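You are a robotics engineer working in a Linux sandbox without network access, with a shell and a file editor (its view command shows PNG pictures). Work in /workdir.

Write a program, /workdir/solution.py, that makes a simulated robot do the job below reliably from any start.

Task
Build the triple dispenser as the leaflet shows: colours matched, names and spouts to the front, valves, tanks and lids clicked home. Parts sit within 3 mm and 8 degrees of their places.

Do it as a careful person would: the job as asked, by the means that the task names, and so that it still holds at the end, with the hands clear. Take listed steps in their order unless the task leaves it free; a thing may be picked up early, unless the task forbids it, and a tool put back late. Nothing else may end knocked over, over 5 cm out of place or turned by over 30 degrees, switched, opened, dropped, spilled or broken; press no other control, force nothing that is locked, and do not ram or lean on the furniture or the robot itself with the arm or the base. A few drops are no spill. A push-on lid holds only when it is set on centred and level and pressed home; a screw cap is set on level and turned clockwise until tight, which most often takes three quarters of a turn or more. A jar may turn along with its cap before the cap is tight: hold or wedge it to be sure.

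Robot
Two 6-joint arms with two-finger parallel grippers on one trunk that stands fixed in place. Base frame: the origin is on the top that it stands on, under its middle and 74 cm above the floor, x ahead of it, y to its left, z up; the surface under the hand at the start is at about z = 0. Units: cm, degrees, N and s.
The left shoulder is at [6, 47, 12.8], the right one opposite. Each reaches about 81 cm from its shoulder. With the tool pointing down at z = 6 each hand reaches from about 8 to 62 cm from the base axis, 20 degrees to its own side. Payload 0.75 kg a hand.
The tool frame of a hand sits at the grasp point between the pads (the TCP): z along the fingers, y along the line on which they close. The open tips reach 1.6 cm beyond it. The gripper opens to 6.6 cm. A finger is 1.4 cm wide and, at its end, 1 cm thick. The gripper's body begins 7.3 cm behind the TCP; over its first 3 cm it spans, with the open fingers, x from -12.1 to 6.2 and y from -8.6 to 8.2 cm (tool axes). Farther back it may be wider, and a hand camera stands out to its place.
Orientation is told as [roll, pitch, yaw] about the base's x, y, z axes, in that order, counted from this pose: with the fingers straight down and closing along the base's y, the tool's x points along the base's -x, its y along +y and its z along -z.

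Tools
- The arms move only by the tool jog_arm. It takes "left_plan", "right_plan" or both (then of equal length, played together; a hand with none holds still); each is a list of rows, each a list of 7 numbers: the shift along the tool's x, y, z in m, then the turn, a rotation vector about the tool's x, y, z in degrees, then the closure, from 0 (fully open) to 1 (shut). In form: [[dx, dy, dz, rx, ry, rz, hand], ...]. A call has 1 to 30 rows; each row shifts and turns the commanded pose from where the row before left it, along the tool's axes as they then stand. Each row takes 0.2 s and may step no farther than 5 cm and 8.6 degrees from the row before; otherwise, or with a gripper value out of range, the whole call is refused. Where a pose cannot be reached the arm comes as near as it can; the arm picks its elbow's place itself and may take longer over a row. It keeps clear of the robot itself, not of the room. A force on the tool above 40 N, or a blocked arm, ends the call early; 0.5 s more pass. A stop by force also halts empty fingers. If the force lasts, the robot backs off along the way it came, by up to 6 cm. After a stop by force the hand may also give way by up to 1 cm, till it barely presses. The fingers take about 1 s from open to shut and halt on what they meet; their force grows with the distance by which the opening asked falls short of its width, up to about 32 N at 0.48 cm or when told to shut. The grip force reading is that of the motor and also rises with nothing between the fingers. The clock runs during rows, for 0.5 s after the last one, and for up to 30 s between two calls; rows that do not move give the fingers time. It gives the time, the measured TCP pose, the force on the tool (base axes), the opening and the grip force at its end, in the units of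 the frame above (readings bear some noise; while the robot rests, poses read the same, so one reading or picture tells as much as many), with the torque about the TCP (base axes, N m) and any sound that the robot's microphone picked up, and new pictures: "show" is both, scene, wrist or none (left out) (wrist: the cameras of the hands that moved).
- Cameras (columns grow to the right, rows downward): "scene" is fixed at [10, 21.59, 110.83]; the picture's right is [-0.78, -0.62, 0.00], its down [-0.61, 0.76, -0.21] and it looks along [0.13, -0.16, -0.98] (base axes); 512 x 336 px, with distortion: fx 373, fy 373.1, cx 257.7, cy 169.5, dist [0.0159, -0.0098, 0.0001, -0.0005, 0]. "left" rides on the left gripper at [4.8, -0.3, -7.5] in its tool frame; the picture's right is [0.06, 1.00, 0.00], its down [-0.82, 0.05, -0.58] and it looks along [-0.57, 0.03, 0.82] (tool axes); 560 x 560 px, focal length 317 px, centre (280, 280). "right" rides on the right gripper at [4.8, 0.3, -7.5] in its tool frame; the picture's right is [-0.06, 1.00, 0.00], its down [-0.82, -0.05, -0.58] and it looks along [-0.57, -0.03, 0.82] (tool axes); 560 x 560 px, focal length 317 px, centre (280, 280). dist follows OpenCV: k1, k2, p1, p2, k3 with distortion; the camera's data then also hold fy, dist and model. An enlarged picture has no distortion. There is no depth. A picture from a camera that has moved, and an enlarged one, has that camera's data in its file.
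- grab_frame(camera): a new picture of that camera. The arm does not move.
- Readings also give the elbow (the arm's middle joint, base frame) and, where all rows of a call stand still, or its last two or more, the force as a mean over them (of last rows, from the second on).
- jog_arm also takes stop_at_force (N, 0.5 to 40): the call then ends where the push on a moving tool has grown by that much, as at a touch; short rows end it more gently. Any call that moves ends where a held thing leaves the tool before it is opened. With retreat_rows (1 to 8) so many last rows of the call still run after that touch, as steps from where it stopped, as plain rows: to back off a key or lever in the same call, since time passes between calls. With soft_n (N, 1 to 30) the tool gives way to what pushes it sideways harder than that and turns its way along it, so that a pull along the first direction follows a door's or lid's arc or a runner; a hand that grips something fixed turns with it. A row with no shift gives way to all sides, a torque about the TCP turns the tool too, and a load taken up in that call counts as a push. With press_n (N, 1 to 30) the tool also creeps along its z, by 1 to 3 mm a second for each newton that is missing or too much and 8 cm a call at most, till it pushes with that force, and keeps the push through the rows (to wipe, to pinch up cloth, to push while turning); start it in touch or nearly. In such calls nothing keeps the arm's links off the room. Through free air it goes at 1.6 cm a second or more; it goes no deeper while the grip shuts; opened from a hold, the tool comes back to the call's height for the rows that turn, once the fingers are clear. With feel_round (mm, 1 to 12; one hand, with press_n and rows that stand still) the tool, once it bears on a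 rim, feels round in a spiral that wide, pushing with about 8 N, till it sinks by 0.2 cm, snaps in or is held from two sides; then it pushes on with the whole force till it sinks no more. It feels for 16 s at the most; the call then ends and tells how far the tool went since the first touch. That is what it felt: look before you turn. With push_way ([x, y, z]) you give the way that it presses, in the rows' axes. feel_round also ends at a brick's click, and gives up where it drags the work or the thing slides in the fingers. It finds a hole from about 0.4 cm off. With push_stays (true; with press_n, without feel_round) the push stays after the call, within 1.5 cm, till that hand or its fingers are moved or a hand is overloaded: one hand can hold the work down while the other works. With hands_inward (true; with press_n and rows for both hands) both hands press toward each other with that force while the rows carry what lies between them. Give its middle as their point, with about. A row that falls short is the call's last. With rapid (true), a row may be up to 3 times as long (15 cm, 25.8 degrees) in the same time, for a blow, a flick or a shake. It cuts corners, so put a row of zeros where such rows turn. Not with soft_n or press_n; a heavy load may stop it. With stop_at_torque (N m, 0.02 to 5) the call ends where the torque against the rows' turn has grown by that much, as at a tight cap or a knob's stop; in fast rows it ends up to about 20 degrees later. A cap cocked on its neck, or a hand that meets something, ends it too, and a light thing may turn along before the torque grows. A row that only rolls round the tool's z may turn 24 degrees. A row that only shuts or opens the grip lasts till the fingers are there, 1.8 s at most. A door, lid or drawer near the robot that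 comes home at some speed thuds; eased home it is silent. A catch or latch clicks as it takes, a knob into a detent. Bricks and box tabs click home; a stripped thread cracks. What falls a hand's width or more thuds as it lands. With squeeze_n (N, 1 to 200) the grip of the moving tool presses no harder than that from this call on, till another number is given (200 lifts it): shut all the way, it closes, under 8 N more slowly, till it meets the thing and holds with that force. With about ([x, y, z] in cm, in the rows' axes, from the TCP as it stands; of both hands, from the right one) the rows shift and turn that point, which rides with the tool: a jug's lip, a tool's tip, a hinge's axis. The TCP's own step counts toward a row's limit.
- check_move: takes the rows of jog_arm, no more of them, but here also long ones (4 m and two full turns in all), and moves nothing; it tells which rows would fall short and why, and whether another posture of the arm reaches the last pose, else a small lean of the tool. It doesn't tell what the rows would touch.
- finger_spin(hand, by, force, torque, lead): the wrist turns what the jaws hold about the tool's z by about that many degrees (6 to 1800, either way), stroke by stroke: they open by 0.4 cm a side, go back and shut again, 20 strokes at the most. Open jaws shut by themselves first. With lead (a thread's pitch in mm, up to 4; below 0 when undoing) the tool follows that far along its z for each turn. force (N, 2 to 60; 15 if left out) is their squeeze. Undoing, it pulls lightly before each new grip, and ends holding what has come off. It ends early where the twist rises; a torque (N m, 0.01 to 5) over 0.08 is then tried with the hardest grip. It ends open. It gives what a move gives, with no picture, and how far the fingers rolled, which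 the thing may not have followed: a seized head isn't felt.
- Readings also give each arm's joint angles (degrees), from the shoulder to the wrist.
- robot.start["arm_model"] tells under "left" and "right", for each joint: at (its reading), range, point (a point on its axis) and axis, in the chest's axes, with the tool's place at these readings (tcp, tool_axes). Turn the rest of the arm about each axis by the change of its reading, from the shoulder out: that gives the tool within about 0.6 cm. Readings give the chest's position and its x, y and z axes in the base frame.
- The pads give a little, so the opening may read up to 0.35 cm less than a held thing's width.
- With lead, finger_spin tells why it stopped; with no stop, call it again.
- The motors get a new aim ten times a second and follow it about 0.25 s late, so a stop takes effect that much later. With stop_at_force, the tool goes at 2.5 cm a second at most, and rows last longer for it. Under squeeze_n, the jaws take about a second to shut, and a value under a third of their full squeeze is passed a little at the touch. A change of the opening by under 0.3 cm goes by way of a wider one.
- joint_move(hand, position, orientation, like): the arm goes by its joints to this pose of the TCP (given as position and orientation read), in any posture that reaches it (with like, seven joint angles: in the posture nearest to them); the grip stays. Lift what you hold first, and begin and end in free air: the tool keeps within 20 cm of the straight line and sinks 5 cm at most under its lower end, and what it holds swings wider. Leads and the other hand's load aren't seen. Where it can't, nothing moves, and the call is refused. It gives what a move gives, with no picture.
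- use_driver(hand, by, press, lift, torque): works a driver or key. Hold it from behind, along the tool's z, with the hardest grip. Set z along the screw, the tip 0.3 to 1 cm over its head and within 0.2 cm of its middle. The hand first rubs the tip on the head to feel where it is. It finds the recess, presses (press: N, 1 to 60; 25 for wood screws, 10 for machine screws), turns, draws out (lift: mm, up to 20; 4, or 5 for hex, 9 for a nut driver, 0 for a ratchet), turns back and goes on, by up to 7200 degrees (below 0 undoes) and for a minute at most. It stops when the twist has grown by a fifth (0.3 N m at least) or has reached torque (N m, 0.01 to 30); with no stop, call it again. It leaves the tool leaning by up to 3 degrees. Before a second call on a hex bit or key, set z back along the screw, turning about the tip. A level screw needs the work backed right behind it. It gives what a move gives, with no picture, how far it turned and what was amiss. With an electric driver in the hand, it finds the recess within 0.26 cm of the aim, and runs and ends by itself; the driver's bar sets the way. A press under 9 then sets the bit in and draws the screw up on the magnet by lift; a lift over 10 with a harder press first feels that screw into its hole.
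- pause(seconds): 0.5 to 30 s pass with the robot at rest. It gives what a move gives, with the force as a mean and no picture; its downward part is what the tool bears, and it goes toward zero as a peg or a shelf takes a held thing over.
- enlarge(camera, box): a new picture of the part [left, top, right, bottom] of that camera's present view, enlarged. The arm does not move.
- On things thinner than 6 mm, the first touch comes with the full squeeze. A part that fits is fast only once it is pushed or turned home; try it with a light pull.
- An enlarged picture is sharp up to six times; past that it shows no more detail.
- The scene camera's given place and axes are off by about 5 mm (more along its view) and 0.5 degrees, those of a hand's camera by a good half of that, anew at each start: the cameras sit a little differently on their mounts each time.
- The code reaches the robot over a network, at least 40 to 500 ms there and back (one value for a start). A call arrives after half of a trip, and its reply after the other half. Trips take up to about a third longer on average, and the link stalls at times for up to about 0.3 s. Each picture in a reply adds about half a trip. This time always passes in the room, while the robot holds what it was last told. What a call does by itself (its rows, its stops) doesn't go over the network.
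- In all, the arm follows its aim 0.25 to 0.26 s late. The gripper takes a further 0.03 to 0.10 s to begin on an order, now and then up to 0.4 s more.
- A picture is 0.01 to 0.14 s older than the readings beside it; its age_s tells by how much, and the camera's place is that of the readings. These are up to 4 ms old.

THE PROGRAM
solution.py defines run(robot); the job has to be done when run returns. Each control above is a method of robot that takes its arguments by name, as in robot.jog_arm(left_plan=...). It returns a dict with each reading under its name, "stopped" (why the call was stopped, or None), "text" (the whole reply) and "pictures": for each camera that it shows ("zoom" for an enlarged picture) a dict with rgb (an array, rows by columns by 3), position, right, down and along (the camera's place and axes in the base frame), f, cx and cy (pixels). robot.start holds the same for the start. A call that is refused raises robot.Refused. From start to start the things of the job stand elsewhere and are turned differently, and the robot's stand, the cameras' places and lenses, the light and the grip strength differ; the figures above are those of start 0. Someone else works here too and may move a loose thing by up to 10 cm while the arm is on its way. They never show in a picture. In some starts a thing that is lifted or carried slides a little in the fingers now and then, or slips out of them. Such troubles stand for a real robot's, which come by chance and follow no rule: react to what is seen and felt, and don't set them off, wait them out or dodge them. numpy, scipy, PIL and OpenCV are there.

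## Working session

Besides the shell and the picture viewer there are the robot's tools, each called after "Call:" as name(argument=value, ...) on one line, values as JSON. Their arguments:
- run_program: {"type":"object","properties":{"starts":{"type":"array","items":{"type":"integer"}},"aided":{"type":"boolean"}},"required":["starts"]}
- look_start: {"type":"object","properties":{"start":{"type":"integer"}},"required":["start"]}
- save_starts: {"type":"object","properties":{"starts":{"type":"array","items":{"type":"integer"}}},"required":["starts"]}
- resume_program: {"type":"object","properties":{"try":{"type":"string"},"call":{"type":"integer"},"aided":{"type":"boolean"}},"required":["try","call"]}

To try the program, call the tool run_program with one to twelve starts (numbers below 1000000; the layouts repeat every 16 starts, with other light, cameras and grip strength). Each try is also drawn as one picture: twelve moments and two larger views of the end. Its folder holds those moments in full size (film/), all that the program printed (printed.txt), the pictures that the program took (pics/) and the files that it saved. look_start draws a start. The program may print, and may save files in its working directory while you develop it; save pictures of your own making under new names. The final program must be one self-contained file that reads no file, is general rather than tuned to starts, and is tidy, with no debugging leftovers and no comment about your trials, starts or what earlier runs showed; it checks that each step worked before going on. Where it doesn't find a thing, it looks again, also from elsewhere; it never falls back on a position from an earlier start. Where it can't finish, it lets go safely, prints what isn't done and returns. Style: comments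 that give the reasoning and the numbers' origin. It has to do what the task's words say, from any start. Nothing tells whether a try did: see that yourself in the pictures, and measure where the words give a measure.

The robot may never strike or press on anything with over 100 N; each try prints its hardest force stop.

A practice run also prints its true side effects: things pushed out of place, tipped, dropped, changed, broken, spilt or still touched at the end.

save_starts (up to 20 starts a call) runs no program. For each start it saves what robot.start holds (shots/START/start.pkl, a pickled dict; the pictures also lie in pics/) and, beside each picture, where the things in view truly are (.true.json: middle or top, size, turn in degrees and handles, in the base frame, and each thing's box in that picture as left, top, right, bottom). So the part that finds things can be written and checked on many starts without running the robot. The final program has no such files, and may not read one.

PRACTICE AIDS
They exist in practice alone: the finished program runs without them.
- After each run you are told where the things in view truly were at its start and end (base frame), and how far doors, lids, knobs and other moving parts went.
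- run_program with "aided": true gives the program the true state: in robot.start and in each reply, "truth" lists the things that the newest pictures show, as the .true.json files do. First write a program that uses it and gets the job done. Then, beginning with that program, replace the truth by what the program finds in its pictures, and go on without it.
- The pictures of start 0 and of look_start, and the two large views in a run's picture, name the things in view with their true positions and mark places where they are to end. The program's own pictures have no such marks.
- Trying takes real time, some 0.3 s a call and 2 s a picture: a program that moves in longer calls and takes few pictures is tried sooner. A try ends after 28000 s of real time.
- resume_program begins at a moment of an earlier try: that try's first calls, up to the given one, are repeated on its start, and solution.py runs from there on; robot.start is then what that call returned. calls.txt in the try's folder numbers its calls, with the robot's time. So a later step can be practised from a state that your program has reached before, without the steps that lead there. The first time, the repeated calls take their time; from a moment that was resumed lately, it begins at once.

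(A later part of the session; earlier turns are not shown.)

Call:
run_program(starts=[256,257,258,259,260,261,262,263,264,266,268,269], aided=true)

```text
start 256: the program ran to its end; ended at 1652 s after 836 calls; force stops 0; side effects: none; picture: runs/068_start256/film.png
truly, at the start (base frame, cm): name plate middle [15.7, -16.6, 1.2], turned 131.0 degrees; rubber seal middle [16.5, 18.6, 0.5], turned 110.0 degrees; strainer middle [23.8, 10.5, 1.5], turned 38.0 degrees; name plate middle [49.2, -20.2, 1.2], turned -143.0 degrees; rubber seal middle [49.0, 7.9, 0.5], turned -74.0 degrees; strainer middle [49.9, -0.7, 1.5], turned -83.0 degrees; name plate middle [52.6, -6.6, 1.2], turned -10.0 degrees; rubber seal middle [32.6, 40.7, 0.5], turned -85.0 degrees; strainer middle [38.5, -18.6, 1.5], turned -115.0 degrees; dosing valve middle [31.1, 49.5, 2.6], turned 72.0 degrees; dispenser tank middle [40.4, 32.2, 4.0], turned -92.0 degrees; tank lid middle [38.9, -28.6, 1.2], turned 55.0 degrees; dosing valve middle [30.9, 30.4, 2.6], turned -95.0 degrees; dispenser tank middle [51.8, 42.2, 4.0], turned -171.0 degrees; tank lid middle [41.2, -9.5, 1.2], turned -82.0 degrees; dosing valve middle [40.6, 40.3, 2.6], turned -96.0 degrees
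truly, at the end (base frame, cm): name plate middle [27.3, 18.5, 1.8], turned -90.0 degrees; name plate middle [27.3, 10.0, 1.8], turned -90.0 degrees; name plate middle [27.3, 1.4, 1.8], turned -90.0 degrees; strainer middle [36.5, 1.5, 14.1], turned -57.0 degrees; dosing valve middle [35.2, 18.5, 5.4], turned -90.0 degrees; dispenser tank middle [36.5, 18.5, 10.4], turned -118.0 degrees; tank lid middle [36.5, 18.5, 14.8], turned 153.0 degrees; dosing valve middle [35.2, 10.0, 5.4], turned -90.0 degrees; dispenser tank middle [36.5, 10.0, 10.4], turned 130.0 degrees; tank lid middle [36.5, 10.0, 14.8], turned -119.0 degrees; dosing valve middle [35.2, 1.5, 5.4], turned -90.0 degrees; dispenser tank middle [36.5, 1.5, 10.4], turned -142.0 degrees; tank lid middle [36.5, 1.5, 14.8], turned -99.0 degrees
base [36.27 10.16 -0.12  0.48] n 18 least 18 fronts? 2 t 116.1
The dispenser is built.
!pla c68 DROP:travel; X0; g.pla r-24 wedge1; b.pla l-24 wedge1; !sea c373 thud DROP:travel; X0; !str c617 ; <strainer is not where it was.>; X-; X0
owed 0 0.931 cpu 242

start 257: the program ran to its end; ended at 1085 s after 655 calls; force stops 0; side effects: none; picture: runs/068_start257/film.png
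truly, at the start (base frame, cm): name plate middle [16.1, -18.5, 1.2], turned 119.0 degrees; rubber seal middle [39.6, 12.6, 0.5], turned 169.0 degrees; strainer middle [20.7, -26.2, 1.5], turned -81.0 degrees; name plate middle [11.8, -29.9, 1.2], turned -66.0 degrees; rubber seal middle [28.7, 42.5, 0.5], turned 70.0 degrees; strainer middle [44.3, -15.2, 1.5], turned -53.0 degrees; name plate middle [28.1, -16.0, 1.2], turned 112.0 degrees; rubber seal middle [44.1, 44.1, 0.5], turned 79.0 degrees; strainer middle [56.9, -20.2, 1.5], turned 43.0 degrees; dosing valve middle [26.4, 50.3, 2.6], turned 126.0 degrees; dispenser tank middle [40.8, 33.2, 4.0], turned -65.0 degrees; tank lid middle [46.6, -33.4, 1.2], turned -57.0 degrees; dosing valve middle [31.5, 24.4, 2.6], turned -70.0 degrees; dispenser tank middle [55.1, 39.7, 4.0], turned 177.0 degrees; tank lid middle [36.6, -16.0, 1.2], turned -91.0 degrees; dosing valve middle [21.9, 35.2, 2.6], turned -110.0 degrees
truly, at the end (base frame, cm): name plate middle [22.3, 13.5, 1.8], turned -89.0 degrees; name plate middle [22.3, 5.0, 1.8], turned -90.0 degrees; strainer middle [31.5, 5.0, 14.1], turned -40.0 degrees; name plate middle [22.3, -3.5, 1.8], turned -90.0 degrees; rubber seal middle [31.5, -3.5, 6.9], turned 17.0 degrees; dosing valve middle [30.2, 13.5, 5.4], turned -90.0 degrees; dispenser tank middle [31.5, 13.5, 10.4], turned -110.0 degrees; tank lid middle [31.5, 13.5, 14.8], turned 42.0 degrees; dosing valve middle [30.2, 5.0, 5.4], turned -90.0 degrees; dispenser tank middle [31.5, 5.0, 10.4], turned 113.0 degrees; tank lid middle [31.5, 5.0, 14.9], turned -113.0 degrees; dosing valve middle [30.2, -3.5, 5.4], turned -90.0 degrees; dispenser tank middle [31.5, -3.5, 10.4], turned -109.0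 degrees; tank lid middle [31.5, -3.5, 14.9], turned -38.0 degrees
base [31.53  4.92 -0.05 -0.02] n 18 least 11 fronts? 2 t 100.2
The dispenser is built.
str r-40 pop | PINCHb.v snap
owed 0 0.930 cpu 148

start 258: the program ran to its end; ended at 1579 s after 966 calls; force stops 0; side effects: none; picture: runs/068_start258/film.png
truly, at the start (base frame, cm): name plate middle [41.2, 0.3, 1.2], turned -171.0 degrees; rubber seal middle [59.3, 54.8, 0.5], turned 147.0 degrees; strainer middle [50.4, -15.5, 1.5], turned -110.0 degrees; name plate middle [16.5, -9.5, 1.2], turned 164.0 degrees; rubber seal middle [47.3, 29.0, 0.5], turned -23.0 degrees; strainer middle [44.7, -25.7, 1.5], turned -166.0 degrees; name plate middle [42.3, 5.5, 1.2], turned 2.0 degrees; rubber seal middle [47.2, 59.6, 0.5], turned 26.0 degrees; strainer middle [47.7, -7.2, 1.5], turned 91.0 degrees; dosing valve middle [26.6, 56.5, 2.6], turned -108.0 degrees; dispenser tank middle [34.0, 42.4, 4.0], turned -87.0 degrees; tank lid middle [25.7, -23.2, 1.2], turned -142.0 degrees; dosing valve middle [17.6, 32.8, 2.6], turned -79.0 degrees; dispenser tank middle [48.1, 44.1, 4.0], turned -105.0 degrees; tank lid middle [26.4, -5.5, 1.2], turned -80.0 degrees; dosing valve middle [21.9, 43.6, 2.6], turned -81.0 degrees
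truly, at the end (base frame, cm): name plate middle [22.3, 23.5, 1.8], turned -91.0 degrees; name plate middle [22.3, 15.0, 1.8], turned -90.0 degrees; name plate middle [22.3, 6.5, 1.8], turned -90.0 degrees; dosing valve middle [30.2, 23.5, 5.4], turned -90.0 degrees; dispenser tank middle [31.5, 23.5, 10.4], turned -123.0 degrees; tank lid middle [31.5, 23.5, 14.8], turned -80.0 degrees; dosing valve middle [30.2, 15.0, 5.4], turned -90.0 degrees; dispenser tank middle [31.5, 15.0, 10.4], turned -168.0 degrees; tank lid middle [31.5, 15.0, 14.8], turned -60.0 degrees; dosing valve middle [30.2, 6.5, 5.4], turned -90.0 degrees; dispenser tank middle [31.5, 6.5, 10.4], turned 176.0 degrees; tank lid middle [31.5, 6.5, 14.9], turned 81.0 degrees
base [31.64 15.24 -0.08  0.28] n 18 least 9 fronts? 1 t 94.7
The dispenser is built.
g.pla l0 wedge0 ease16>9; g.val l0 DROP:travel seat=inf seat=inf; <green valve does not sit in its plac>; X-; X90; X89; X0; sea l0 DROP:travel seat=inf seat=inf; <seal does not sit in its place.>; X-; X0; !tan c559 thud DROP:travel; X0; !lid c763 thud DROP:travel; X36^; X0
owed 0 0.931 cpu 236

start 259: the program ran to its end; ended at 1516 s after 963 calls; force stops 0; side effects: none; picture: runs/068_start259/film.png
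truly, at the start (base frame, cm): name plate middle [25.9, -28.7, 1.2], turned 62.0 degrees; rubber seal middle [53.4, 49.4, 0.5], turned 150.0 degrees; strainer middle [20.1, 6.1, 1.5], turned -56.0 degrees; name plate middle [51.5, -9.8, 1.2], turned 132.0 degrees; rubber seal middle [37.2, 27.1, 0.5], turned 146.0 degrees; strainer middle [46.7, 18.3, 1.5], turned -60.0 degrees; name plate middle [51.8, -3.0, 1.2], turned -152.0 degrees; rubber seal middle [38.0, 34.9, 0.5], turned 89.0 degrees; strainer middle [56.8, -18.5, 1.5], turned 5.0 degrees; dosing valve middle [19.6, 38.5, 2.6], turned -64.0 degrees; dispenser tank middle [47.5, 38.3, 4.0], turned -104.0 degrees; tank lid middle [43.1, -30.0, 1.2], turned 62.0 degrees; dosing valve middle [28.7, 29.0, 2.6], turned -72.0 degrees; dispenser tank middle [34.8, 54.8, 4.0], turned -98.0 degrees; tank lid middle [43.9, -4.4, 1.2], turned -117.0 degrees; dosing valve middle [36.1, 41.7, 2.6], turned -74.0 degrees
truly, at the end (base frame, cm): name plate middle [27.3, 18.5, 1.8], turned -90.0 degrees; name plate middle [27.3, 10.0, 1.8], turned -90.0 degrees; name plate middle [27.3, 1.5, 1.8], turned -90.0 degrees; rubber seal middle [36.5, 1.5, 6.9], turned 101.0 degrees; dosing valve middle [35.2, 18.5, 5.4], turned -90.0 degrees; dispenser tank middle [36.5, 18.5, 10.4], turned -132.0 degrees; tank lid middle [36.5, 18.5, 14.8], turned 161.0 degrees; dosing valve middle [35.2, 10.0, 5.4], turned -90.0 degrees; dispenser tank middle [36.5, 10.0, 10.4], turned 180.0 degrees; tank lid middle [36.5, 10.0, 14.8], turned -160.0 degrees; dosing valve middle [35.2, 1.5, 5.4], turned -90.0 degrees; dispenser tank middle [36.5, 1.5, 10.4], turned -109.0 degrees; tank lid middle [36.5, 1.5, 14.8], turned 18.0 degrees
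base [36.78  9.64  0.01 -0.62] n 18 least 18 fronts? 0 t 97.2
The dispenser is built.
o.pla r-16 x3; !pla c120 ; <blue plate is not where it was.>; g.pla l0 thud DROP:travel seat=inf seat=inf; <green plate does not sit in its plac>; X89; X0; sea l0 DROP:travel seat=inf seat=inf; <seal does not sit in its place.>; X-; X0; X0; !sea c550 ; <there is no room for hand at sea>
owed 0 0.931 cpu 282

start 260: the program ran to its end; ended at 2289 s after 1100 calls; force stops 0; side effects: none; picture: runs/068_start260/film.png
truly, at the start (base frame, cm): name plate middle [32.7, -19.7, 1.2], turned 107.0 degrees; rubber seal middle [33.3, 56.7, 0.5], turned 90.0 degrees; strainer middle [22.1, -27.9, 1.5], turned -103.0 degrees; name plate middle [19.8, -14.7, 1.2], turned -59.0 degrees; rubber seal middle [18.3, 8.4, 0.5], turned 143.0 degrees; strainer middle [53.4, -28.7, 1.5], turned -129.0 degrees; name plate middle [46.2, -7.8, 1.2], turned -81.0 degrees; rubber seal middle [44.7, 24.4, 0.5], turned -62.0 degrees; strainer middle [49.9, 8.6, 1.5], turned -125.0 degrees; dosing valve middle [22.1, 50.5, 2.6], turned -78.0 degrees; dispenser tank middle [42.4, 39.7, 4.0], turned -62.0 degrees; tank lid middle [40.8, -30.7, 1.2], turned 103.0 degrees; dosing valve middle [21.3, 26.7, 2.6], turned -96.0 degrees; dispenser tank middle [47.4, 51.1, 4.0], turned -162.0 degrees; tank lid middle [29.5, -11.2, 1.2], turned -14.0 degrees; dosing valve middle [29.7, 37.5, 2.6], turned -121.0 degrees
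truly, at the end (base frame, cm): name plate middle [27.3, 18.5, 1.8], turned -90.0 degrees; name plate middle [27.3, 10.0, 1.8], turned -90.0 degrees; name plate middle [27.3, 1.5, 1.8], turned -90.0 degrees; dosing valve middle [35.2, 18.5, 5.4], turned -90.0 degrees; dispenser tank middle [36.5, 18.5, 10.4], turned -83.0 degrees; tank lid middle [36.5, 18.5, 14.9], turned -160.0 degrees; dosing valve middle [35.2, 10.0, 5.4], turned -90.0 degrees; dispenser tank middle [36.5, 10.0, 10.4], turned -166.0 degrees; tank lid middle [36.5, 10.0, 14.8], turned -33.0 degrees; dosing valve middle [35.2, 1.5, 5.4], turned -90.0 degrees; dispenser tank middle [36.5, 1.5, 10.4], turned -132.0 degrees; tank lid middle [36.5, 1.5, 14.8], turned -114.0 degrees
base [36.81  9.53 -0.10 -0.35] n 18 least 15 fronts? 2 t 114.9
The dispenser is built.
o.pla r0 wedge0 ease16>0; b.pla r-40 x2 wedge0 ease16>9 seat=inf; g.val l0 DROP:travel seat=inf seat=inf; <green valve does not sit in its plac>; X102^; <something stands where green valve w>; <something stands where green valve w>; <something stands where green valve w>; !val c287 ; <something stands where green valve w>; X0; !val c316 thud DROP:travel; X90; X0; sea l0 x2 wedge1; sea l0 x2 wedge1 pop | PINCHo.v snap; !tan c632 ; X90; X0; !tan c746 thud DROP:travel; X90; X0
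owed 0 0.930 cpu 257

start 261: the program ran to its end; ended at 1040 s after 697 calls; force stops 0; side effects: none; picture: runs/068_start261/film.png
truly, at the start (base frame, cm): name plate middle [14.1, -26.2, 1.2], turned -143.0 degrees; rubber seal middle [17.3, 15.7, 0.5], turned -140.0 degrees; strainer middle [17.5, -2.9, 1.5], turned -115.0 degrees; name plate middle [45.7, -29.6, 1.2], turned -103.0 degrees; rubber seal middle [50.7, 24.9, 0.5], turned -133.0 degrees; strainer middle [51.9, -5.5, 1.5], turned 165.0 degrees; name plate middle [54.3, -13.4, 1.2], turned 102.0 degrees; rubber seal middle [19.4, 24.3, 0.5], turned 120.0 degrees; strainer middle [60.3, -12.2, 1.5], turned -9.0 degrees; dosing valve middle [19.7, 40.0, 2.6], turned -124.0 degrees; dispenser tank middle [45.4, 39.7, 4.0], turned -64.0 degrees; tank lid middle [29.3, -22.6, 1.2], turned 87.0 degrees; dosing valve middle [30.4, 30.7, 2.6], turned -94.0 degrees; dispenser tank middle [51.0, 51.0, 4.0], turned -111.0 degrees; tank lid middle [32.2, -13.1, 1.2], turned -77.0 degrees; dosing valve middle [32.5, 44.5, 2.6], turned 21.0 degrees
truly, at the end (base frame, cm): name plate middle [27.3, 18.5, 1.8], turned -90.0 degrees; name plate middle [27.3, 10.0, 1.8], turned -90.0 degrees; name plate middle [27.3, 1.5, 1.8], turned -90.0 degrees; rubber seal middle [36.5, 1.6, 6.9], turned 120.0 degrees; dosing valve middle [35.2, 18.5, 5.4], turned -90.0 degrees; dispenser tank middle [36.5, 18.5, 10.4], turned -84.0 degrees; tank lid middle [36.5, 18.5, 14.8], turned 166.0 degrees; dosing valve middle [35.2, 10.0, 5.4], turned -90.0 degrees; dispenser tank middle [36.5, 10.0, 10.4], turned -171.0 degrees; tank lid middle [36.5, 10.0, 14.8], turned -56.0 degrees;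 dosing valve middle [35.2, 1.5, 5.4], turned -90.0 degrees; dispenser tank middle [36.5, 1.5, 10.4], turned -129.0 degrees; tank lid middle [36.5, 1.5, 14.8], turned 50.0 degrees
base [36.18 10.12 -0.09  0.84] n 18 least 11 fronts? 0 t 92.1
The dispenser is built.

owed 0 0.931 cpu 146

start 262: the program ran to its end; ended at 1728 s after 860 calls; force stops 0; side effects: none; picture: runs/068_start262/film.png
truly, at the start (base frame, cm): name plate middle [21.3, 1.8, 1.2], turned 176.0 degrees; rubber seal middle [21.4, -14.1, 0.5], turned 20.0 degrees; strainer middle [62.9, -25.3, 1.5], turned -171.0 degrees; name plate middle [14.0, -7.1, 1.2], turned -82.0 degrees; rubber seal middle [22.0, -3.5, 0.5], turned -147.0 degrees; strainer middle [44.5, 2.5, 1.5], turned -62.0 degrees; name plate middle [59.3, -17.5, 1.2], turned 41.0 degrees; rubber seal middle [44.2, 11.0, 0.5], turned 52.0 degrees; strainer middle [31.0, -25.8, 1.5], turned -126.0 degrees; dosing valve middle [34.2, 40.4, 2.6], turned -105.0 degrees; dispenser tank middle [39.7, 29.1, 4.0], turned -65.0 degrees; tank lid middle [37.9, -44.0, 1.2], turned 33.0 degrees; dosing valve middle [23.3, 19.3, 2.6], turned -84.0 degrees; dispenser tank middle [47.1, 38.1, 4.0], turned -124.0 degrees; tank lid middle [45.0, -14.1, 1.2], turned -109.0 degrees; dosing valve middle [26.4, 28.2, 2.6], turned -104.0 degrees
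truly, at the end (base frame, cm): name plate middle [27.3, 8.6, 1.8], turned -90.0 degrees; name plate middle [27.3, 0.0, 1.8], turned -90.0 degrees; name plate middle [27.3, -8.5, 1.8], turned -90.0 degrees; rubber seal middle [36.5, 0.0, 6.9], turned 157.0 degrees; dosing valve middle [35.2, 8.5, 5.4], turned -90.0 degrees; dispenser tank middle [36.5, 8.5, 10.4], turned -105.0 degrees; tank lid middle [36.5, 8.6, 14.9], turned 29.0 degrees; dosing valve middle [35.2, 0.0, 5.4], turned -90.0 degrees; dispenser tank middle [36.5, 0.0, 10.4], turned -161.0 degrees; tank lid middle [36.5, 0.0, 14.8], turned -149.0 degrees; dosing valve middle [35.2, -8.5, 5.4], turned -90.0 degrees; dispenser tank middle [36.5, -8.5, 10.4], turned 156.0 degrees; tank lid middle [36.5, -8.5, 14.8], turned 115.0 degrees
base [36.52  0.28 -0.06  0.27] n 18 least 17 fronts? 1 t 116.6
The dispenser is built.
!pla c58 ; <orange plate is not where it was.>; !sea c305 thud DROP:travel; X0; sea l0 pop | PINCHb.v snap; !sea c380 thud DROP:travel; X16^; !sea c421 ; <there is no room for hand at sea>; X0
owed 0 0.930 cpu 212

start 263: the program ran to its end; ended at 1747 s after 1006 calls; force stops 0; side effects: none; picture: runs/068_start263/film.png
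truly, at the start (base frame, cm): name plate middle [41.3, -1.7, 1.2], turned 35.0 degrees; rubber seal middle [54.3, 49.4, 0.5], turned 102.0 degrees; strainer middle [18.9, -25.4, 1.5], turned -148.0 degrees; name plate middle [39.6, -17.0, 1.2], turned -85.0 degrees; rubber seal middle [49.0, 40.1, 0.5], turned -53.0 degrees; strainer middle [42.2, 16.6, 1.5], turned -70.0 degrees; name plate middle [53.7, -23.6, 1.2], turned 4.0 degrees; rubber seal middle [33.9, 50.5, 0.5], turned 107.0 degrees; strainer middle [23.6, -4.8, 1.5], turned -179.0 degrees; dosing valve middle [19.4, 52.2, 2.6], turned -107.0 degrees; dispenser tank middle [33.5, 41.6, 4.0], turned -85.0 degrees; tank lid middle [36.0, -26.0, 1.2], turned -84.0 degrees; dosing valve middle [21.8, 34.7, 2.6], turned -66.0 degrees; dispenser tank middle [34.8, 59.6, 4.0], turned -91.0 degrees; tank lid middle [31.9, -5.5, 1.2], turned -83.0 degrees; dosing valve middle [23.0, 44.3, 2.6], turned -97.0 degrees
truly, at the end (base frame, cm): name plate middle [22.3, 23.5, 1.8], turned -90.0 degrees; name plate middle [22.2, 15.0, 1.8], turned -90.0 degrees; name plate middle [22.3, 6.5, 1.8], turned -90.0 degrees; strainer middle [31.5, 23.5, 14.1], turned -140.0 degrees; dosing valve middle [30.2, 23.5, 5.4], turned -90.0 degrees; dispenser tank middle [31.5, 23.5, 10.4], turned -107.0 degrees; tank lid middle [0.2, -10.8, 1.2], turned -110.0 degrees; dosing valve middle [30.2, 15.0, 5.4], turned -90.0 degrees; dispenser tank middle [31.5, 15.0, 10.4], turned -167.0 degrees; tank lid middle [31.5, 15.0, 14.8], turned -62.0 degrees; dosing valve middle [30.2, 6.5, 5.4], turned -90.0 degrees; dispenser tank middle [31.5, 6.5, 10.4], turned -143.0 degrees; tank lid middle [31.5, 6.5, 14.8], turned -40.0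 degrees
base [31.65 15.36 -0.03  0.34] n 18 least 16 fronts? 0 t 99.9
Giving up: no lid is to be seen.
Not done: blue lid.
b.pla l-16 x2 wedge1; !val c201 DROP:travel; X0; sea l0 pop wedge1 | PINCHb.v snap; b.lid l0 DROP:travel seat=inf seat=inf; <blue lid does not sit in its place.>; X-; X-; <no lid is to be seen.>; <no lid is to be seen.>; <no lid is to be seen.>; <no lid is to be seen.>; <no lid is to be seen.>; <no lid is to be seen.>; <no lid is to be seen.>; <no lid is to be seen.>
owed 0 0.941 cpu 247

start 264: the program ran to its end; ended at 1084 s after 568 calls; force stops 0; side effects: none; picture: runs/068_start264/film.png
truly, at the start (base frame, cm): name plate middle [22.6, 15.8, 1.2], turned -23.0 degrees; rubber seal middle [44.4, 14.3, 0.5], turned 138.0 degrees; strainer middle [51.4, 22.3, 1.5], turned 1.0 degrees; name plate middle [50.8, -24.7, 1.2], turned 159.0 degrees; rubber seal middle [47.7, 56.3, 0.5], turned -58.0 degrees; strainer middle [16.6, -5.8, 1.5], turned 77.0 degrees; name plate middle [21.2, 3.1, 1.2], turned -40.0 degrees; rubber seal middle [44.9, 20.4, 0.5], turned -51.0 degrees; strainer middle [16.5, -14.9, 1.5], turned 121.0 degrees; dosing valve middle [31.6, 52.1, 2.6], turned -84.0 degrees; dispenser tank middle [39.9, 46.9, 4.0], turned -78.0 degrees; tank lid middle [33.3, -20.4, 1.2], turned -42.0 degrees; dosing valve middle [18.3, 32.9, 2.6], turned -102.0 degrees; dispenser tank middle [59.8, 42.8, 4.0], turned -105.0 degrees; tank lid middle [46.7, 3.5, 1.2], turned 59.0 degrees; dosing valve middle [27.9, 41.0, 2.6], turned -80.0 degrees
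truly, at the end (base frame, cm): name plate middle [27.3, 23.5, 1.8], turned -90.0 degrees; rubber seal middle [44.4, 14.3, 0.5], turned 138.0 degrees; strainer middle [51.4, 22.3, 1.5], turned 1.0 degrees; name plate middle [27.3, 15.0, 1.8], turned -90.0 degrees; rubber seal middle [47.7, 56.3, 0.5], turned -58.0 degrees; strainer middle [16.6, -5.8, 1.5], turned 77.0 degrees; name plate middle [27.3, 6.5, 1.8], turned -90.0 degrees; rubber seal middle [44.9, 20.4, 0.5], turned -51.0 degrees; strainer middle [16.5, -14.9, 1.5], turned 121.0 degrees; dosing valve middle [35.2, 23.5, 5.4], turned -90.0 degrees; dispenser tank middle [39.9, 46.9, 4.0], turned -78.0 degrees; tank lid middle [33.3, -20.4, 1.2], turned -42.0 degrees; dosing valve middle [3.6, 20.5, 2.3], turned -19.0 degrees; dispenser tank middle [59.8, 42.8, 4.0], turned -105.0 degrees; tank lid middle [46.7, 3.5, 1.2], turned 59.0 degrees; dosing valve middle [35.2, 6.5, 5.4], turned -90.0 degrees
base [36.36 15.78 -0.09  0.42] n 18 least 18 fronts? 1 t 88.7
Giving up: no valve is to be seen.
Not done: green valve, blue seal, green seal, orange seal, blue tank, green tank, orange tank, blue strainer, green strainer, orange strainer, blue lid, green lid, orange lid.
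!val c188 DROP:travel; X-; X-; <no valve is to be seen.>; <no valve is to be seen.>; <no valve is to be seen.>; <no valve is to be seen.>; <no valve is to be seen.>; <no valve is to be seen.>; <no valve is to be seen.>; <no valve is to be seen.>
owed 0 0.992 cpu 257

start 266: the program ran to its end; ended at 1376 s after 760 calls; force stops 0; side effects: none; picture: runs/068_start266/film.png
truly, at the start (base frame, cm): name plate middle [49.9, -11.7, 1.2], turned -57.0 degrees; rubber seal middle [51.3, -1.4, 0.5], turned -23.0 degrees; strainer middle [44.2, -0.2, 1.5], turned -130.0 degrees; name plate middle [62.6, -30.4, 1.2], turned 174.0 degrees; rubber seal middle [31.7, 33.7, 0.5], turned 176.0 degrees; strainer middle [14.1, -8.3, 1.5], turned 142.0 degrees; name plate middle [23.1, -4.1, 1.2], turned 67.0 degrees; rubber seal middle [46.4, 16.1, 0.5], turned -177.0 degrees; strainer middle [35.9, -50.2, 1.5], turned 23.0 degrees; dosing valve middle [18.2, 32.6, 2.6], turned -102.0 degrees; dispenser tank middle [39.8, 21.3, 4.0], turned -84.0 degrees; tank lid middle [49.9, -30.2, 1.2], turned -53.0 degrees; dosing valve middle [19.4, 9.3, 2.6], turned -139.0 degrees; dispenser tank middle [46.3, 29.1, 4.0], turned -79.0 degrees; tank lid middle [38.3, -19.0, 1.2], turned 133.0 degrees; dosing valve middle [18.1, 19.2, 2.6], turned 17.0 degrees
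truly, at the end (base frame, cm): name plate middle [27.2, 8.5, 1.8], turned -90.0 degrees; name plate middle [27.3, 0.0, 1.8], turned -90.0 degrees; name plate middle [27.3, -8.5, 1.8], turned -90.0 degrees; dosing valve middle [35.2, 8.5, 5.4], turned -90.0 degrees; dispenser tank middle [36.5, 8.5, 10.4], turned -102.0 degrees; tank lid middle [36.5, 8.5, 14.9], turned -76.0 degrees; dosing valve middle [35.2, 0.0, 5.4], turned -90.0 degrees; dispenser tank middle [36.5, 0.0, 10.4], turned -106.0 degrees; tank lid middle [36.5, 0.0, 14.8], turned 50.0 degrees; dosing valve middle [35.2, -8.5, 5.4], turned -90.0 degrees; dispenser tank middle [36.5, -8.5, 10.4], turned -26.0 degrees; tank lid middle [36.5, -8.5, 14.8], turned -84.0 degrees
base [36.16 -0.45 -0.02 -0.89] n 18 least 15 fronts? 1 t 106.7
The dispenser is built.
b.pla r-8 x4 wedge1; o.tan l-32 x2 pop snap wedge1 | TOPt . . snap .; !lid c593 thud DROP:travel; X0; !lid c703 thud DROP:travel; X0
owed 0 0.927 cpu 191

start 268: the program ran to its end; ended at 1439 s after 927 calls; force stops 0; side effects: none; picture: runs/068_start268/film.png
truly, at the start (base frame, cm): name plate middle [17.5, 3.0, 1.2], turned -28.0 degrees; rubber seal middle [25.0, 48.5, 0.5], turned 35.0 degrees; strainer middle [50.3, 24.6, 1.5], turned -146.0 degrees; name plate middle [54.1, -11.5, 1.2], turned -109.0 degrees; rubber seal middle [43.5, 23.2, 0.5], turned -110.0 degrees; strainer middle [45.4, 1.8, 1.5], turned -66.0 degrees; name plate middle [23.6, -10.6, 1.2], turned -144.0 degrees; rubber seal middle [21.0, 21.3, 0.5], turned -178.0 degrees; strainer middle [35.1, -21.1, 1.5], turned -72.0 degrees; dosing valve middle [21.7, 37.0, 2.6], turned -4.0 degrees; dispenser tank middle [57.3, 36.2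, 4.0], turned -86.0 degrees; tank lid middle [50.7, -29.9, 1.2], turned -25.0 degrees; dosing valve middle [30.9, 30.5, 2.6], turned -103.0 degrees; dispenser tank middle [54.5, 47.3, 4.0], turned -63.0 degrees; tank lid middle [31.9, -9.7, 1.2], turned -67.0 degrees; dosing valve middle [30.3, 39.6, 2.6], turned -79.0 degrees
truly, at the end (base frame, cm): name plate middle [27.3, 18.5, 1.8], turned -90.0 degrees; name plate middle [27.3, 10.0, 1.8], turned -90.0 degrees; name plate middle [27.3, 1.5, 1.8], turned -90.0 degrees; dosing valve middle [35.2, 18.5, 5.4], turned -90.0 degrees; dispenser tank middle [36.5, 18.5, 10.4], turned -120.0 degrees; tank lid middle [36.5, 18.5, 14.8], turned 75.0 degrees; dosing valve middle [35.2, 10.0, 5.4], turned -90.0 degrees; dispenser tank middle [36.5, 10.0, 10.4], turned 98.0 degrees; tank lid middle [36.5, 10.0, 14.8], turned -112.0 degrees; dosing valve middle [35.2, 1.5, 5.4], turned -90.0 degrees; dispenser tank middle [36.5, 1.5, 10.4], turned 85.0 degrees; tank lid middle [36.5, 1.5, 14.9], turned -145.0 degrees
base [36.60  9.64 -0.07 -0.59] n 18 least 18 fronts? 0 t 93.7
The dispenser is built.
o.pla r0 x4; b.pla l0 x2 wedge0 ease16>10; !val c230 ; <left arm ended early: out of reach, >; !val c268 thud DROP:travel; X0; !tan c463 thud DROP:travel; X90; X0; !tan c579 thud DROP:travel; X90; X0; str r-40 pop | PINCHg.v snap
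owed 0 0.930 cpu 232

start 269: the program ran to its end; ended at 719 s after 319 calls; force stops 0; side effects: none; picture: runs/068_start269/film.png
truly, at the start (base frame, cm): name plate middle [43.3, 13.6, 1.2], turned -69.0 degrees; rubber seal middle [53.4, -2.1, 0.5], turned -44.0 degrees; strainer middle [48.5, -9.3, 1.5], turned 121.0 degrees; name plate middle [56.3, -18.7, 1.2], turned 40.0 degrees; rubber seal middle [48.9, 22.4, 0.5], turned -58.0 degrees; strainer middle [53.0, -34.3, 1.5], turned -77.0 degrees; name plate middle [47.0, -26.5, 1.2], turned 141.0 degrees; rubber seal middle [53.0, 28.5, 0.5], turned 157.0 degrees; strainer middle [46.0, 3.6, 1.5], turned 178.0 degrees; dosing valve middle [23.9, 47.5, 2.6], turned -80.0 degrees; dispenser tank middle [40.8, 42.3, 4.0], turned -4.0 degrees; tank lid middle [27.4, -18.0, 1.2], turned 84.0 degrees; dosing valve middle [32.2, 31.1, 2.6], turned -66.0 degrees; dispenser tank middle [51.3, 48.7, 4.0], turned 9.0 degrees; tank lid middle [39.8, -10.7, 1.2], turned -81.0 degrees; dosing valve middle [17.7, 28.5, 2.6], turned -62.0 degrees
truly, at the end (base frame, cm): name plate middle [27.3, 18.5, 1.8], turned -90.0 degrees; rubber seal middle [53.4, -2.1, 0.5], turned -44.0 degrees; strainer middle [48.5, -9.3, 1.5], turned 121.0 degrees; name plate middle [31.5, 9.5, 1.5], turned -91.0 degrees; rubber seal middle [48.9, 22.4, 0.5], turned -58.0 degrees; strainer middle [53.0, -34.3, 1.5], turned -77.0 degrees; name plate middle [27.3, 1.5, 1.8], turned -90.0 degrees; rubber seal middle [53.0, 28.5, 0.5], turned 157.0 degrees; strainer middle [46.0, 3.6, 1.5], turned 178.0 degrees; dosing valve middle [23.9, 47.5, 2.6], turned -80.0 degrees; dispenser tank middle [40.8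, 42.3, 4.0], turned -4.0 degrees; tank lid middle [27.4, -18.0, 1.2], turned 84.0 degrees; dosing valve middle [32.2, 31.1, 2.6], turned -66.0 degrees; dispenser tank middle [51.3, 48.7, 4.0], turned 9.0 degrees; tank lid middle [39.8, -10.7, 1.2], turned -81.0 degrees; dosing valve middle [17.7, 28.5, 2.6], turned -62.0 degrees
base [36.31 10.21 -0.02  0.45] n 18 least 15 fronts? 0 t 94.0
Giving up: the green plate is not where it was.
Not done: green plate, blue valve, green valve, orange valve, blue seal, green seal, orange seal, blue tank, green tank, orange tank, blue strainer, green strainer, orange strainer, blue lid, green lid, orange lid.
o.pla r0 wedge1; g.pla l0 thud DROP:travel seat=inf seat=inf; <green plate does not sit in its plac>; X88^; !pla c181 ; <green plate is not where it was.>; X91^; !pla c198 ; <green plate is not where it was.>; X91^; !pla c215 ; <green plate is not where it was.>; X91^; !pla c232 ; <green plate is not where it was.>; X91^; !pla c249 ; <green plate is not where it was.>; X91^; !pla c266 ; <green plate is not where it was.>; X91^; !pla c283 ; <green plate is not where it was.>; X91^; !pla c300 ; <green plate is not where it was.>; X91^; !pla c317 
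owed 0 1.000 cpu 190
```

```bash
cd /workdir; cp solution_v6.py solution.py; f=runs/068_start269/detail.txt; n=$(grep -n 'INJECT' $f | head -1 | cut -d: -f1); sed -n "$n,\$p" $f | head -40 | cut -c1-200; for s in 263 264; do echo; grep -A14 INJECT runs/068_start$s/detail.txt | tail -16 | cut -c1-170; done; ls runs/068_start269/*.jpg | tail -30 | tr '\n' ' '
```

```text
   INJECT travel 16 23 [27.01 10.24 12.31] c151
DONE g.pla l0 thud DROP:travel
      fit 37 base True c154 344 0.92 [-0.05  0.06 -0.06  0.16  0.16  0.14] [0.01 0.01 0.02]
      coverage 0.20
      fit 38 seated plate inf c154 2 0.00 [ 0.01 -0.00  0.01 -0.05  0.46  0.13] [0.10 0.10 0.40]
      fit 39 base True c157 350 0.92 [-0.01  0.02 -0.11 -0.03  0.19  0.07] [0.02 0.01 0.02]
      coverage 0.44
      fit 40 seated plate inf c157 22 0.73 [-0.03 -0.01 -0.41  1.20 -1.50 -0.04] [0.09 0.09 0.16]
PRINT Trying again: the green plate does not sit in its place.
 = examine green plate [27.10 10.18  1.76] c157
      fit 41 base True c159 446 0.95 [-0.03  0.01 -0.02 -0.09  0.15 -0.02] [0.01 0.01 0.02]
      fit 42 base True c162 423 0.97 [ 0.05  0.02 -0.01 -0.03 -0.58  0.28] [0.01 0.02 0.02]
      find_pose score 0.83 resting False lead 0.0
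      fit 43 base True c165 329 0.65 [ 0.11  0.02  0.02 -0.04 -0.19 -0.14] [0.02 0.01 0.03]
      fit 44 base True c169 408 0.95 [-0.05  0.04 -0.06 -0.07  0.28  0.09] [0.02 0.01 0.02]
      find_pose score 0.85 resting False lead 0.0
      fit 45 base True c172 389 0.97 [-0.03 -0.01 -0.09 -0.23  0.52  0.00] [0.02 0.02 0.02]
      find_pose score 0.85 resting False lead 0.0
      fit 46 base True c176 439 0.96 [ 0.07 -0.04  0.01 -0.37 -0.55 -0.44] [0.01 0.02 0.02]
      find_pose score 0.84 resting False lead 0.0
   examined True 6 middle [31.28  9.69  1.46] tilt 88 resting False fallen True front False truth ([31.5, 9.5, 1.5], 90)

== green plate [30.08  9.70] left tilt 24 cost 5.4 -> [13.17 10.79] t319 c177 [-56.77  11.21 137.65 -84.93  41.80 136.16]
      fit 47 table c180 56 0.00 [0.00 0.00 0.00 0.00 0.00 0.00] [0.37 0.74 0.73]
TROUBLE the green plate is not where it was []
PRINT Trying again: the green plate is not where it was.
 = examine green plate [31.28  9.69  1.46] c181
      fit 48 base True c183 556 0.95 [-0.03 -0.03  0.02 -0.09 -0.02  0.00] [0.01 0.01 0.02]
      fit 49 base True c186 505 0.79 [ 0.05 -0.02 -0.04 -0.10 -0.22 -0.03] [0.01 0.01 0.02]
      find_pose score 0.82 resting False lead 1.6
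      fit 50 base True c190 404 0.81 [ 0.04 -0.05 -0.03 -0.31 -0.44 -0.21] [0.01 0.02 0.02]
      fit 51 base True c193 452 0.91 [ 0.01  0.04 -0.12 -0.19  0.29  0.39] [0.01 0.01 0.01]
      find_pose score 0.80 resting False lead 1.6
   examined True 4 middle [31.27  9.67  1.49] tilt 91 resting False fallen True front True truth ([31.5, 9.5, 1.5], 90)

== green plate [30.07  9.68] left tilt 32 cost 5.1 -> [13.08  6.14] t371 c194 [-59.58  16.95 130.69 -89.26  42.77 136.73]
      fit 52 table c197 50 0.00 [0.00 0.00 0.00 0.00 0.00 0.00] [0.37 0.74 0.73]
TROUBLE the green plate is not where it was []
PRINT Trying again: the green plate is not where it was.
 = examine green plate [31.27  9.67  1.49] c198

--
   INJECT travel 14 20 [31.71 23.52 21.42] c717
DONE b.lid l0 DROP:travel
      fit 210 base True c720 271 0.67 [-0.01  0.11 -0.05  0.18  0.09  0.16] [0.01 0.02 0.04]
      fit 211 seated lid inf c720 57 0.46 [-0.03  0.02 -0.85  6.79 -0.31  0.02] [0.08 0.08 0.14]
      fit 212 base True c723 267 0.74 [ 0.00 -0.00 -0.04  0.07 -0.14  0.03] [0.03 0.03 0.03]
      fit 213 seated lid inf c723 40 0.50 [ 0.03  0.10 -0.57 -6.37  2.71 -0.06] [0.09 0.07 0.09]
PRINT Trying again: the blue lid does not sit in its place.
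 = examine blue lid [31.72 23.78 14.94] c723
      fit 214 base False c725 110 0.76 [ 0.08  0.08  0.01  0.01 -0.12  0.19] [0.03 0.02 0.10]
      fit 215 base True c728 217 0.90 [ 0.09  0.05 -0.06  0.10 -0.17 -0.04] [0.02 0.03 0.04]
      find_pose score 0.28 resting False lead 0.0
   examined False 2 middle [31.58 23.18  8.94] tilt 84 resting False fallen False front True truth ([31.5, 15.0, 14.8], 0)
 = examine blue lid [55.78  9.80  6.64] c735
      fit 216 base False c737 59 0.98 [-0.02  0.12 -0.15  0.15  0.05 -0.14] [0.07 0.04 0.07]
      fit 217 base False c740 0 0.00 [0.00 0.00 0.00 0.00 0.00 0.00] [0.21 0.24 0.15]

   INJECT travel 5 13 [33.57 18.26 13.31] c186
TROUBLE the held thing left the tool ['DROP:travel']
PRINT Trying again: the held thing left the tool.
 = examine green valve [60.60 21.97  6.31] c190
      fit 54 base False c192 7 1.00 [ 0.08  0.02 -0.05  0.03 -0.10  0.04] [0.15 0.28 0.16]
      fit 55 base False c195 0 0.00 [0.00 0.00 0.00 0.00 0.00 0.00] [0.22 0.27 0.18]
      find_pose score 0.14 resting False lead 0.6
   examined False 2 middle [63.41 22.59  1.75] tilt 168 resting False fallen False front False truth ([35.2, 6.5, 5.4], 0)
 = examine green valve [60.01  3.37  7.24] c203
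      fit 56 base False c205 92 0.93 [ 0.01  0.02 -0.06 -0.07 -0.09 -0.01] [0.11 0.06 0.13]
      fit 57 base False c209 0 0.00 [0.00 0.00 0.00 0.00 0.00 0.00] [0.41 0.43 0.45]
      find_pose score 0.05 resting False lead 0.0
   examined False 2 middle [63.61  0.70  5.57] tilt 90 resting False fallen False front False truth ([35.2, 6.5, 5.4], 0)

== blue valve [32.20 52.99] left tilt -8 cost 0.8 -> blue t418 c235 [-39.78   8.50 113.82   6.61  51.76 -44.31]
runs/068_start269/o067.jpg runs/068_start269/o068.jpg runs/068_start269/o069.jpg runs/068_start269/o070.jpg runs/068_start269/o071.jpg runs/068_start269/o072.jpg runs/068_start269/o073.jpg runs/068_start269/o074.jpg runs/068_start269/o075.jpg runs/068_start269/o076.jpg runs/068_start269/o077.jpg runs/068_start269/o078.jpg runs/068_start269/o079.jpg runs/068_start269/o080.jpg runs/068_start269/o081.jpg runs/068_start269/o082.jpg runs/068_start269/o083.jpg runs/068_start269/o084.jpg runs/068_start269/o085.jpg runs/068_start269/o086.jpg runs/068_start269/o087.jpg runs/068_start269/x0177.jpg runs/068_start269/x0194.jpg runs/068_start269/x0211.jpg runs/068_start269/x0228.jpg runs/068_start269/x0245.jpg runs/068_start269/x0262.jpg runs/068_start269/x0279.jpg runs/068_start269/x0296.jpg runs/068_start269/x0313.jpg 
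```

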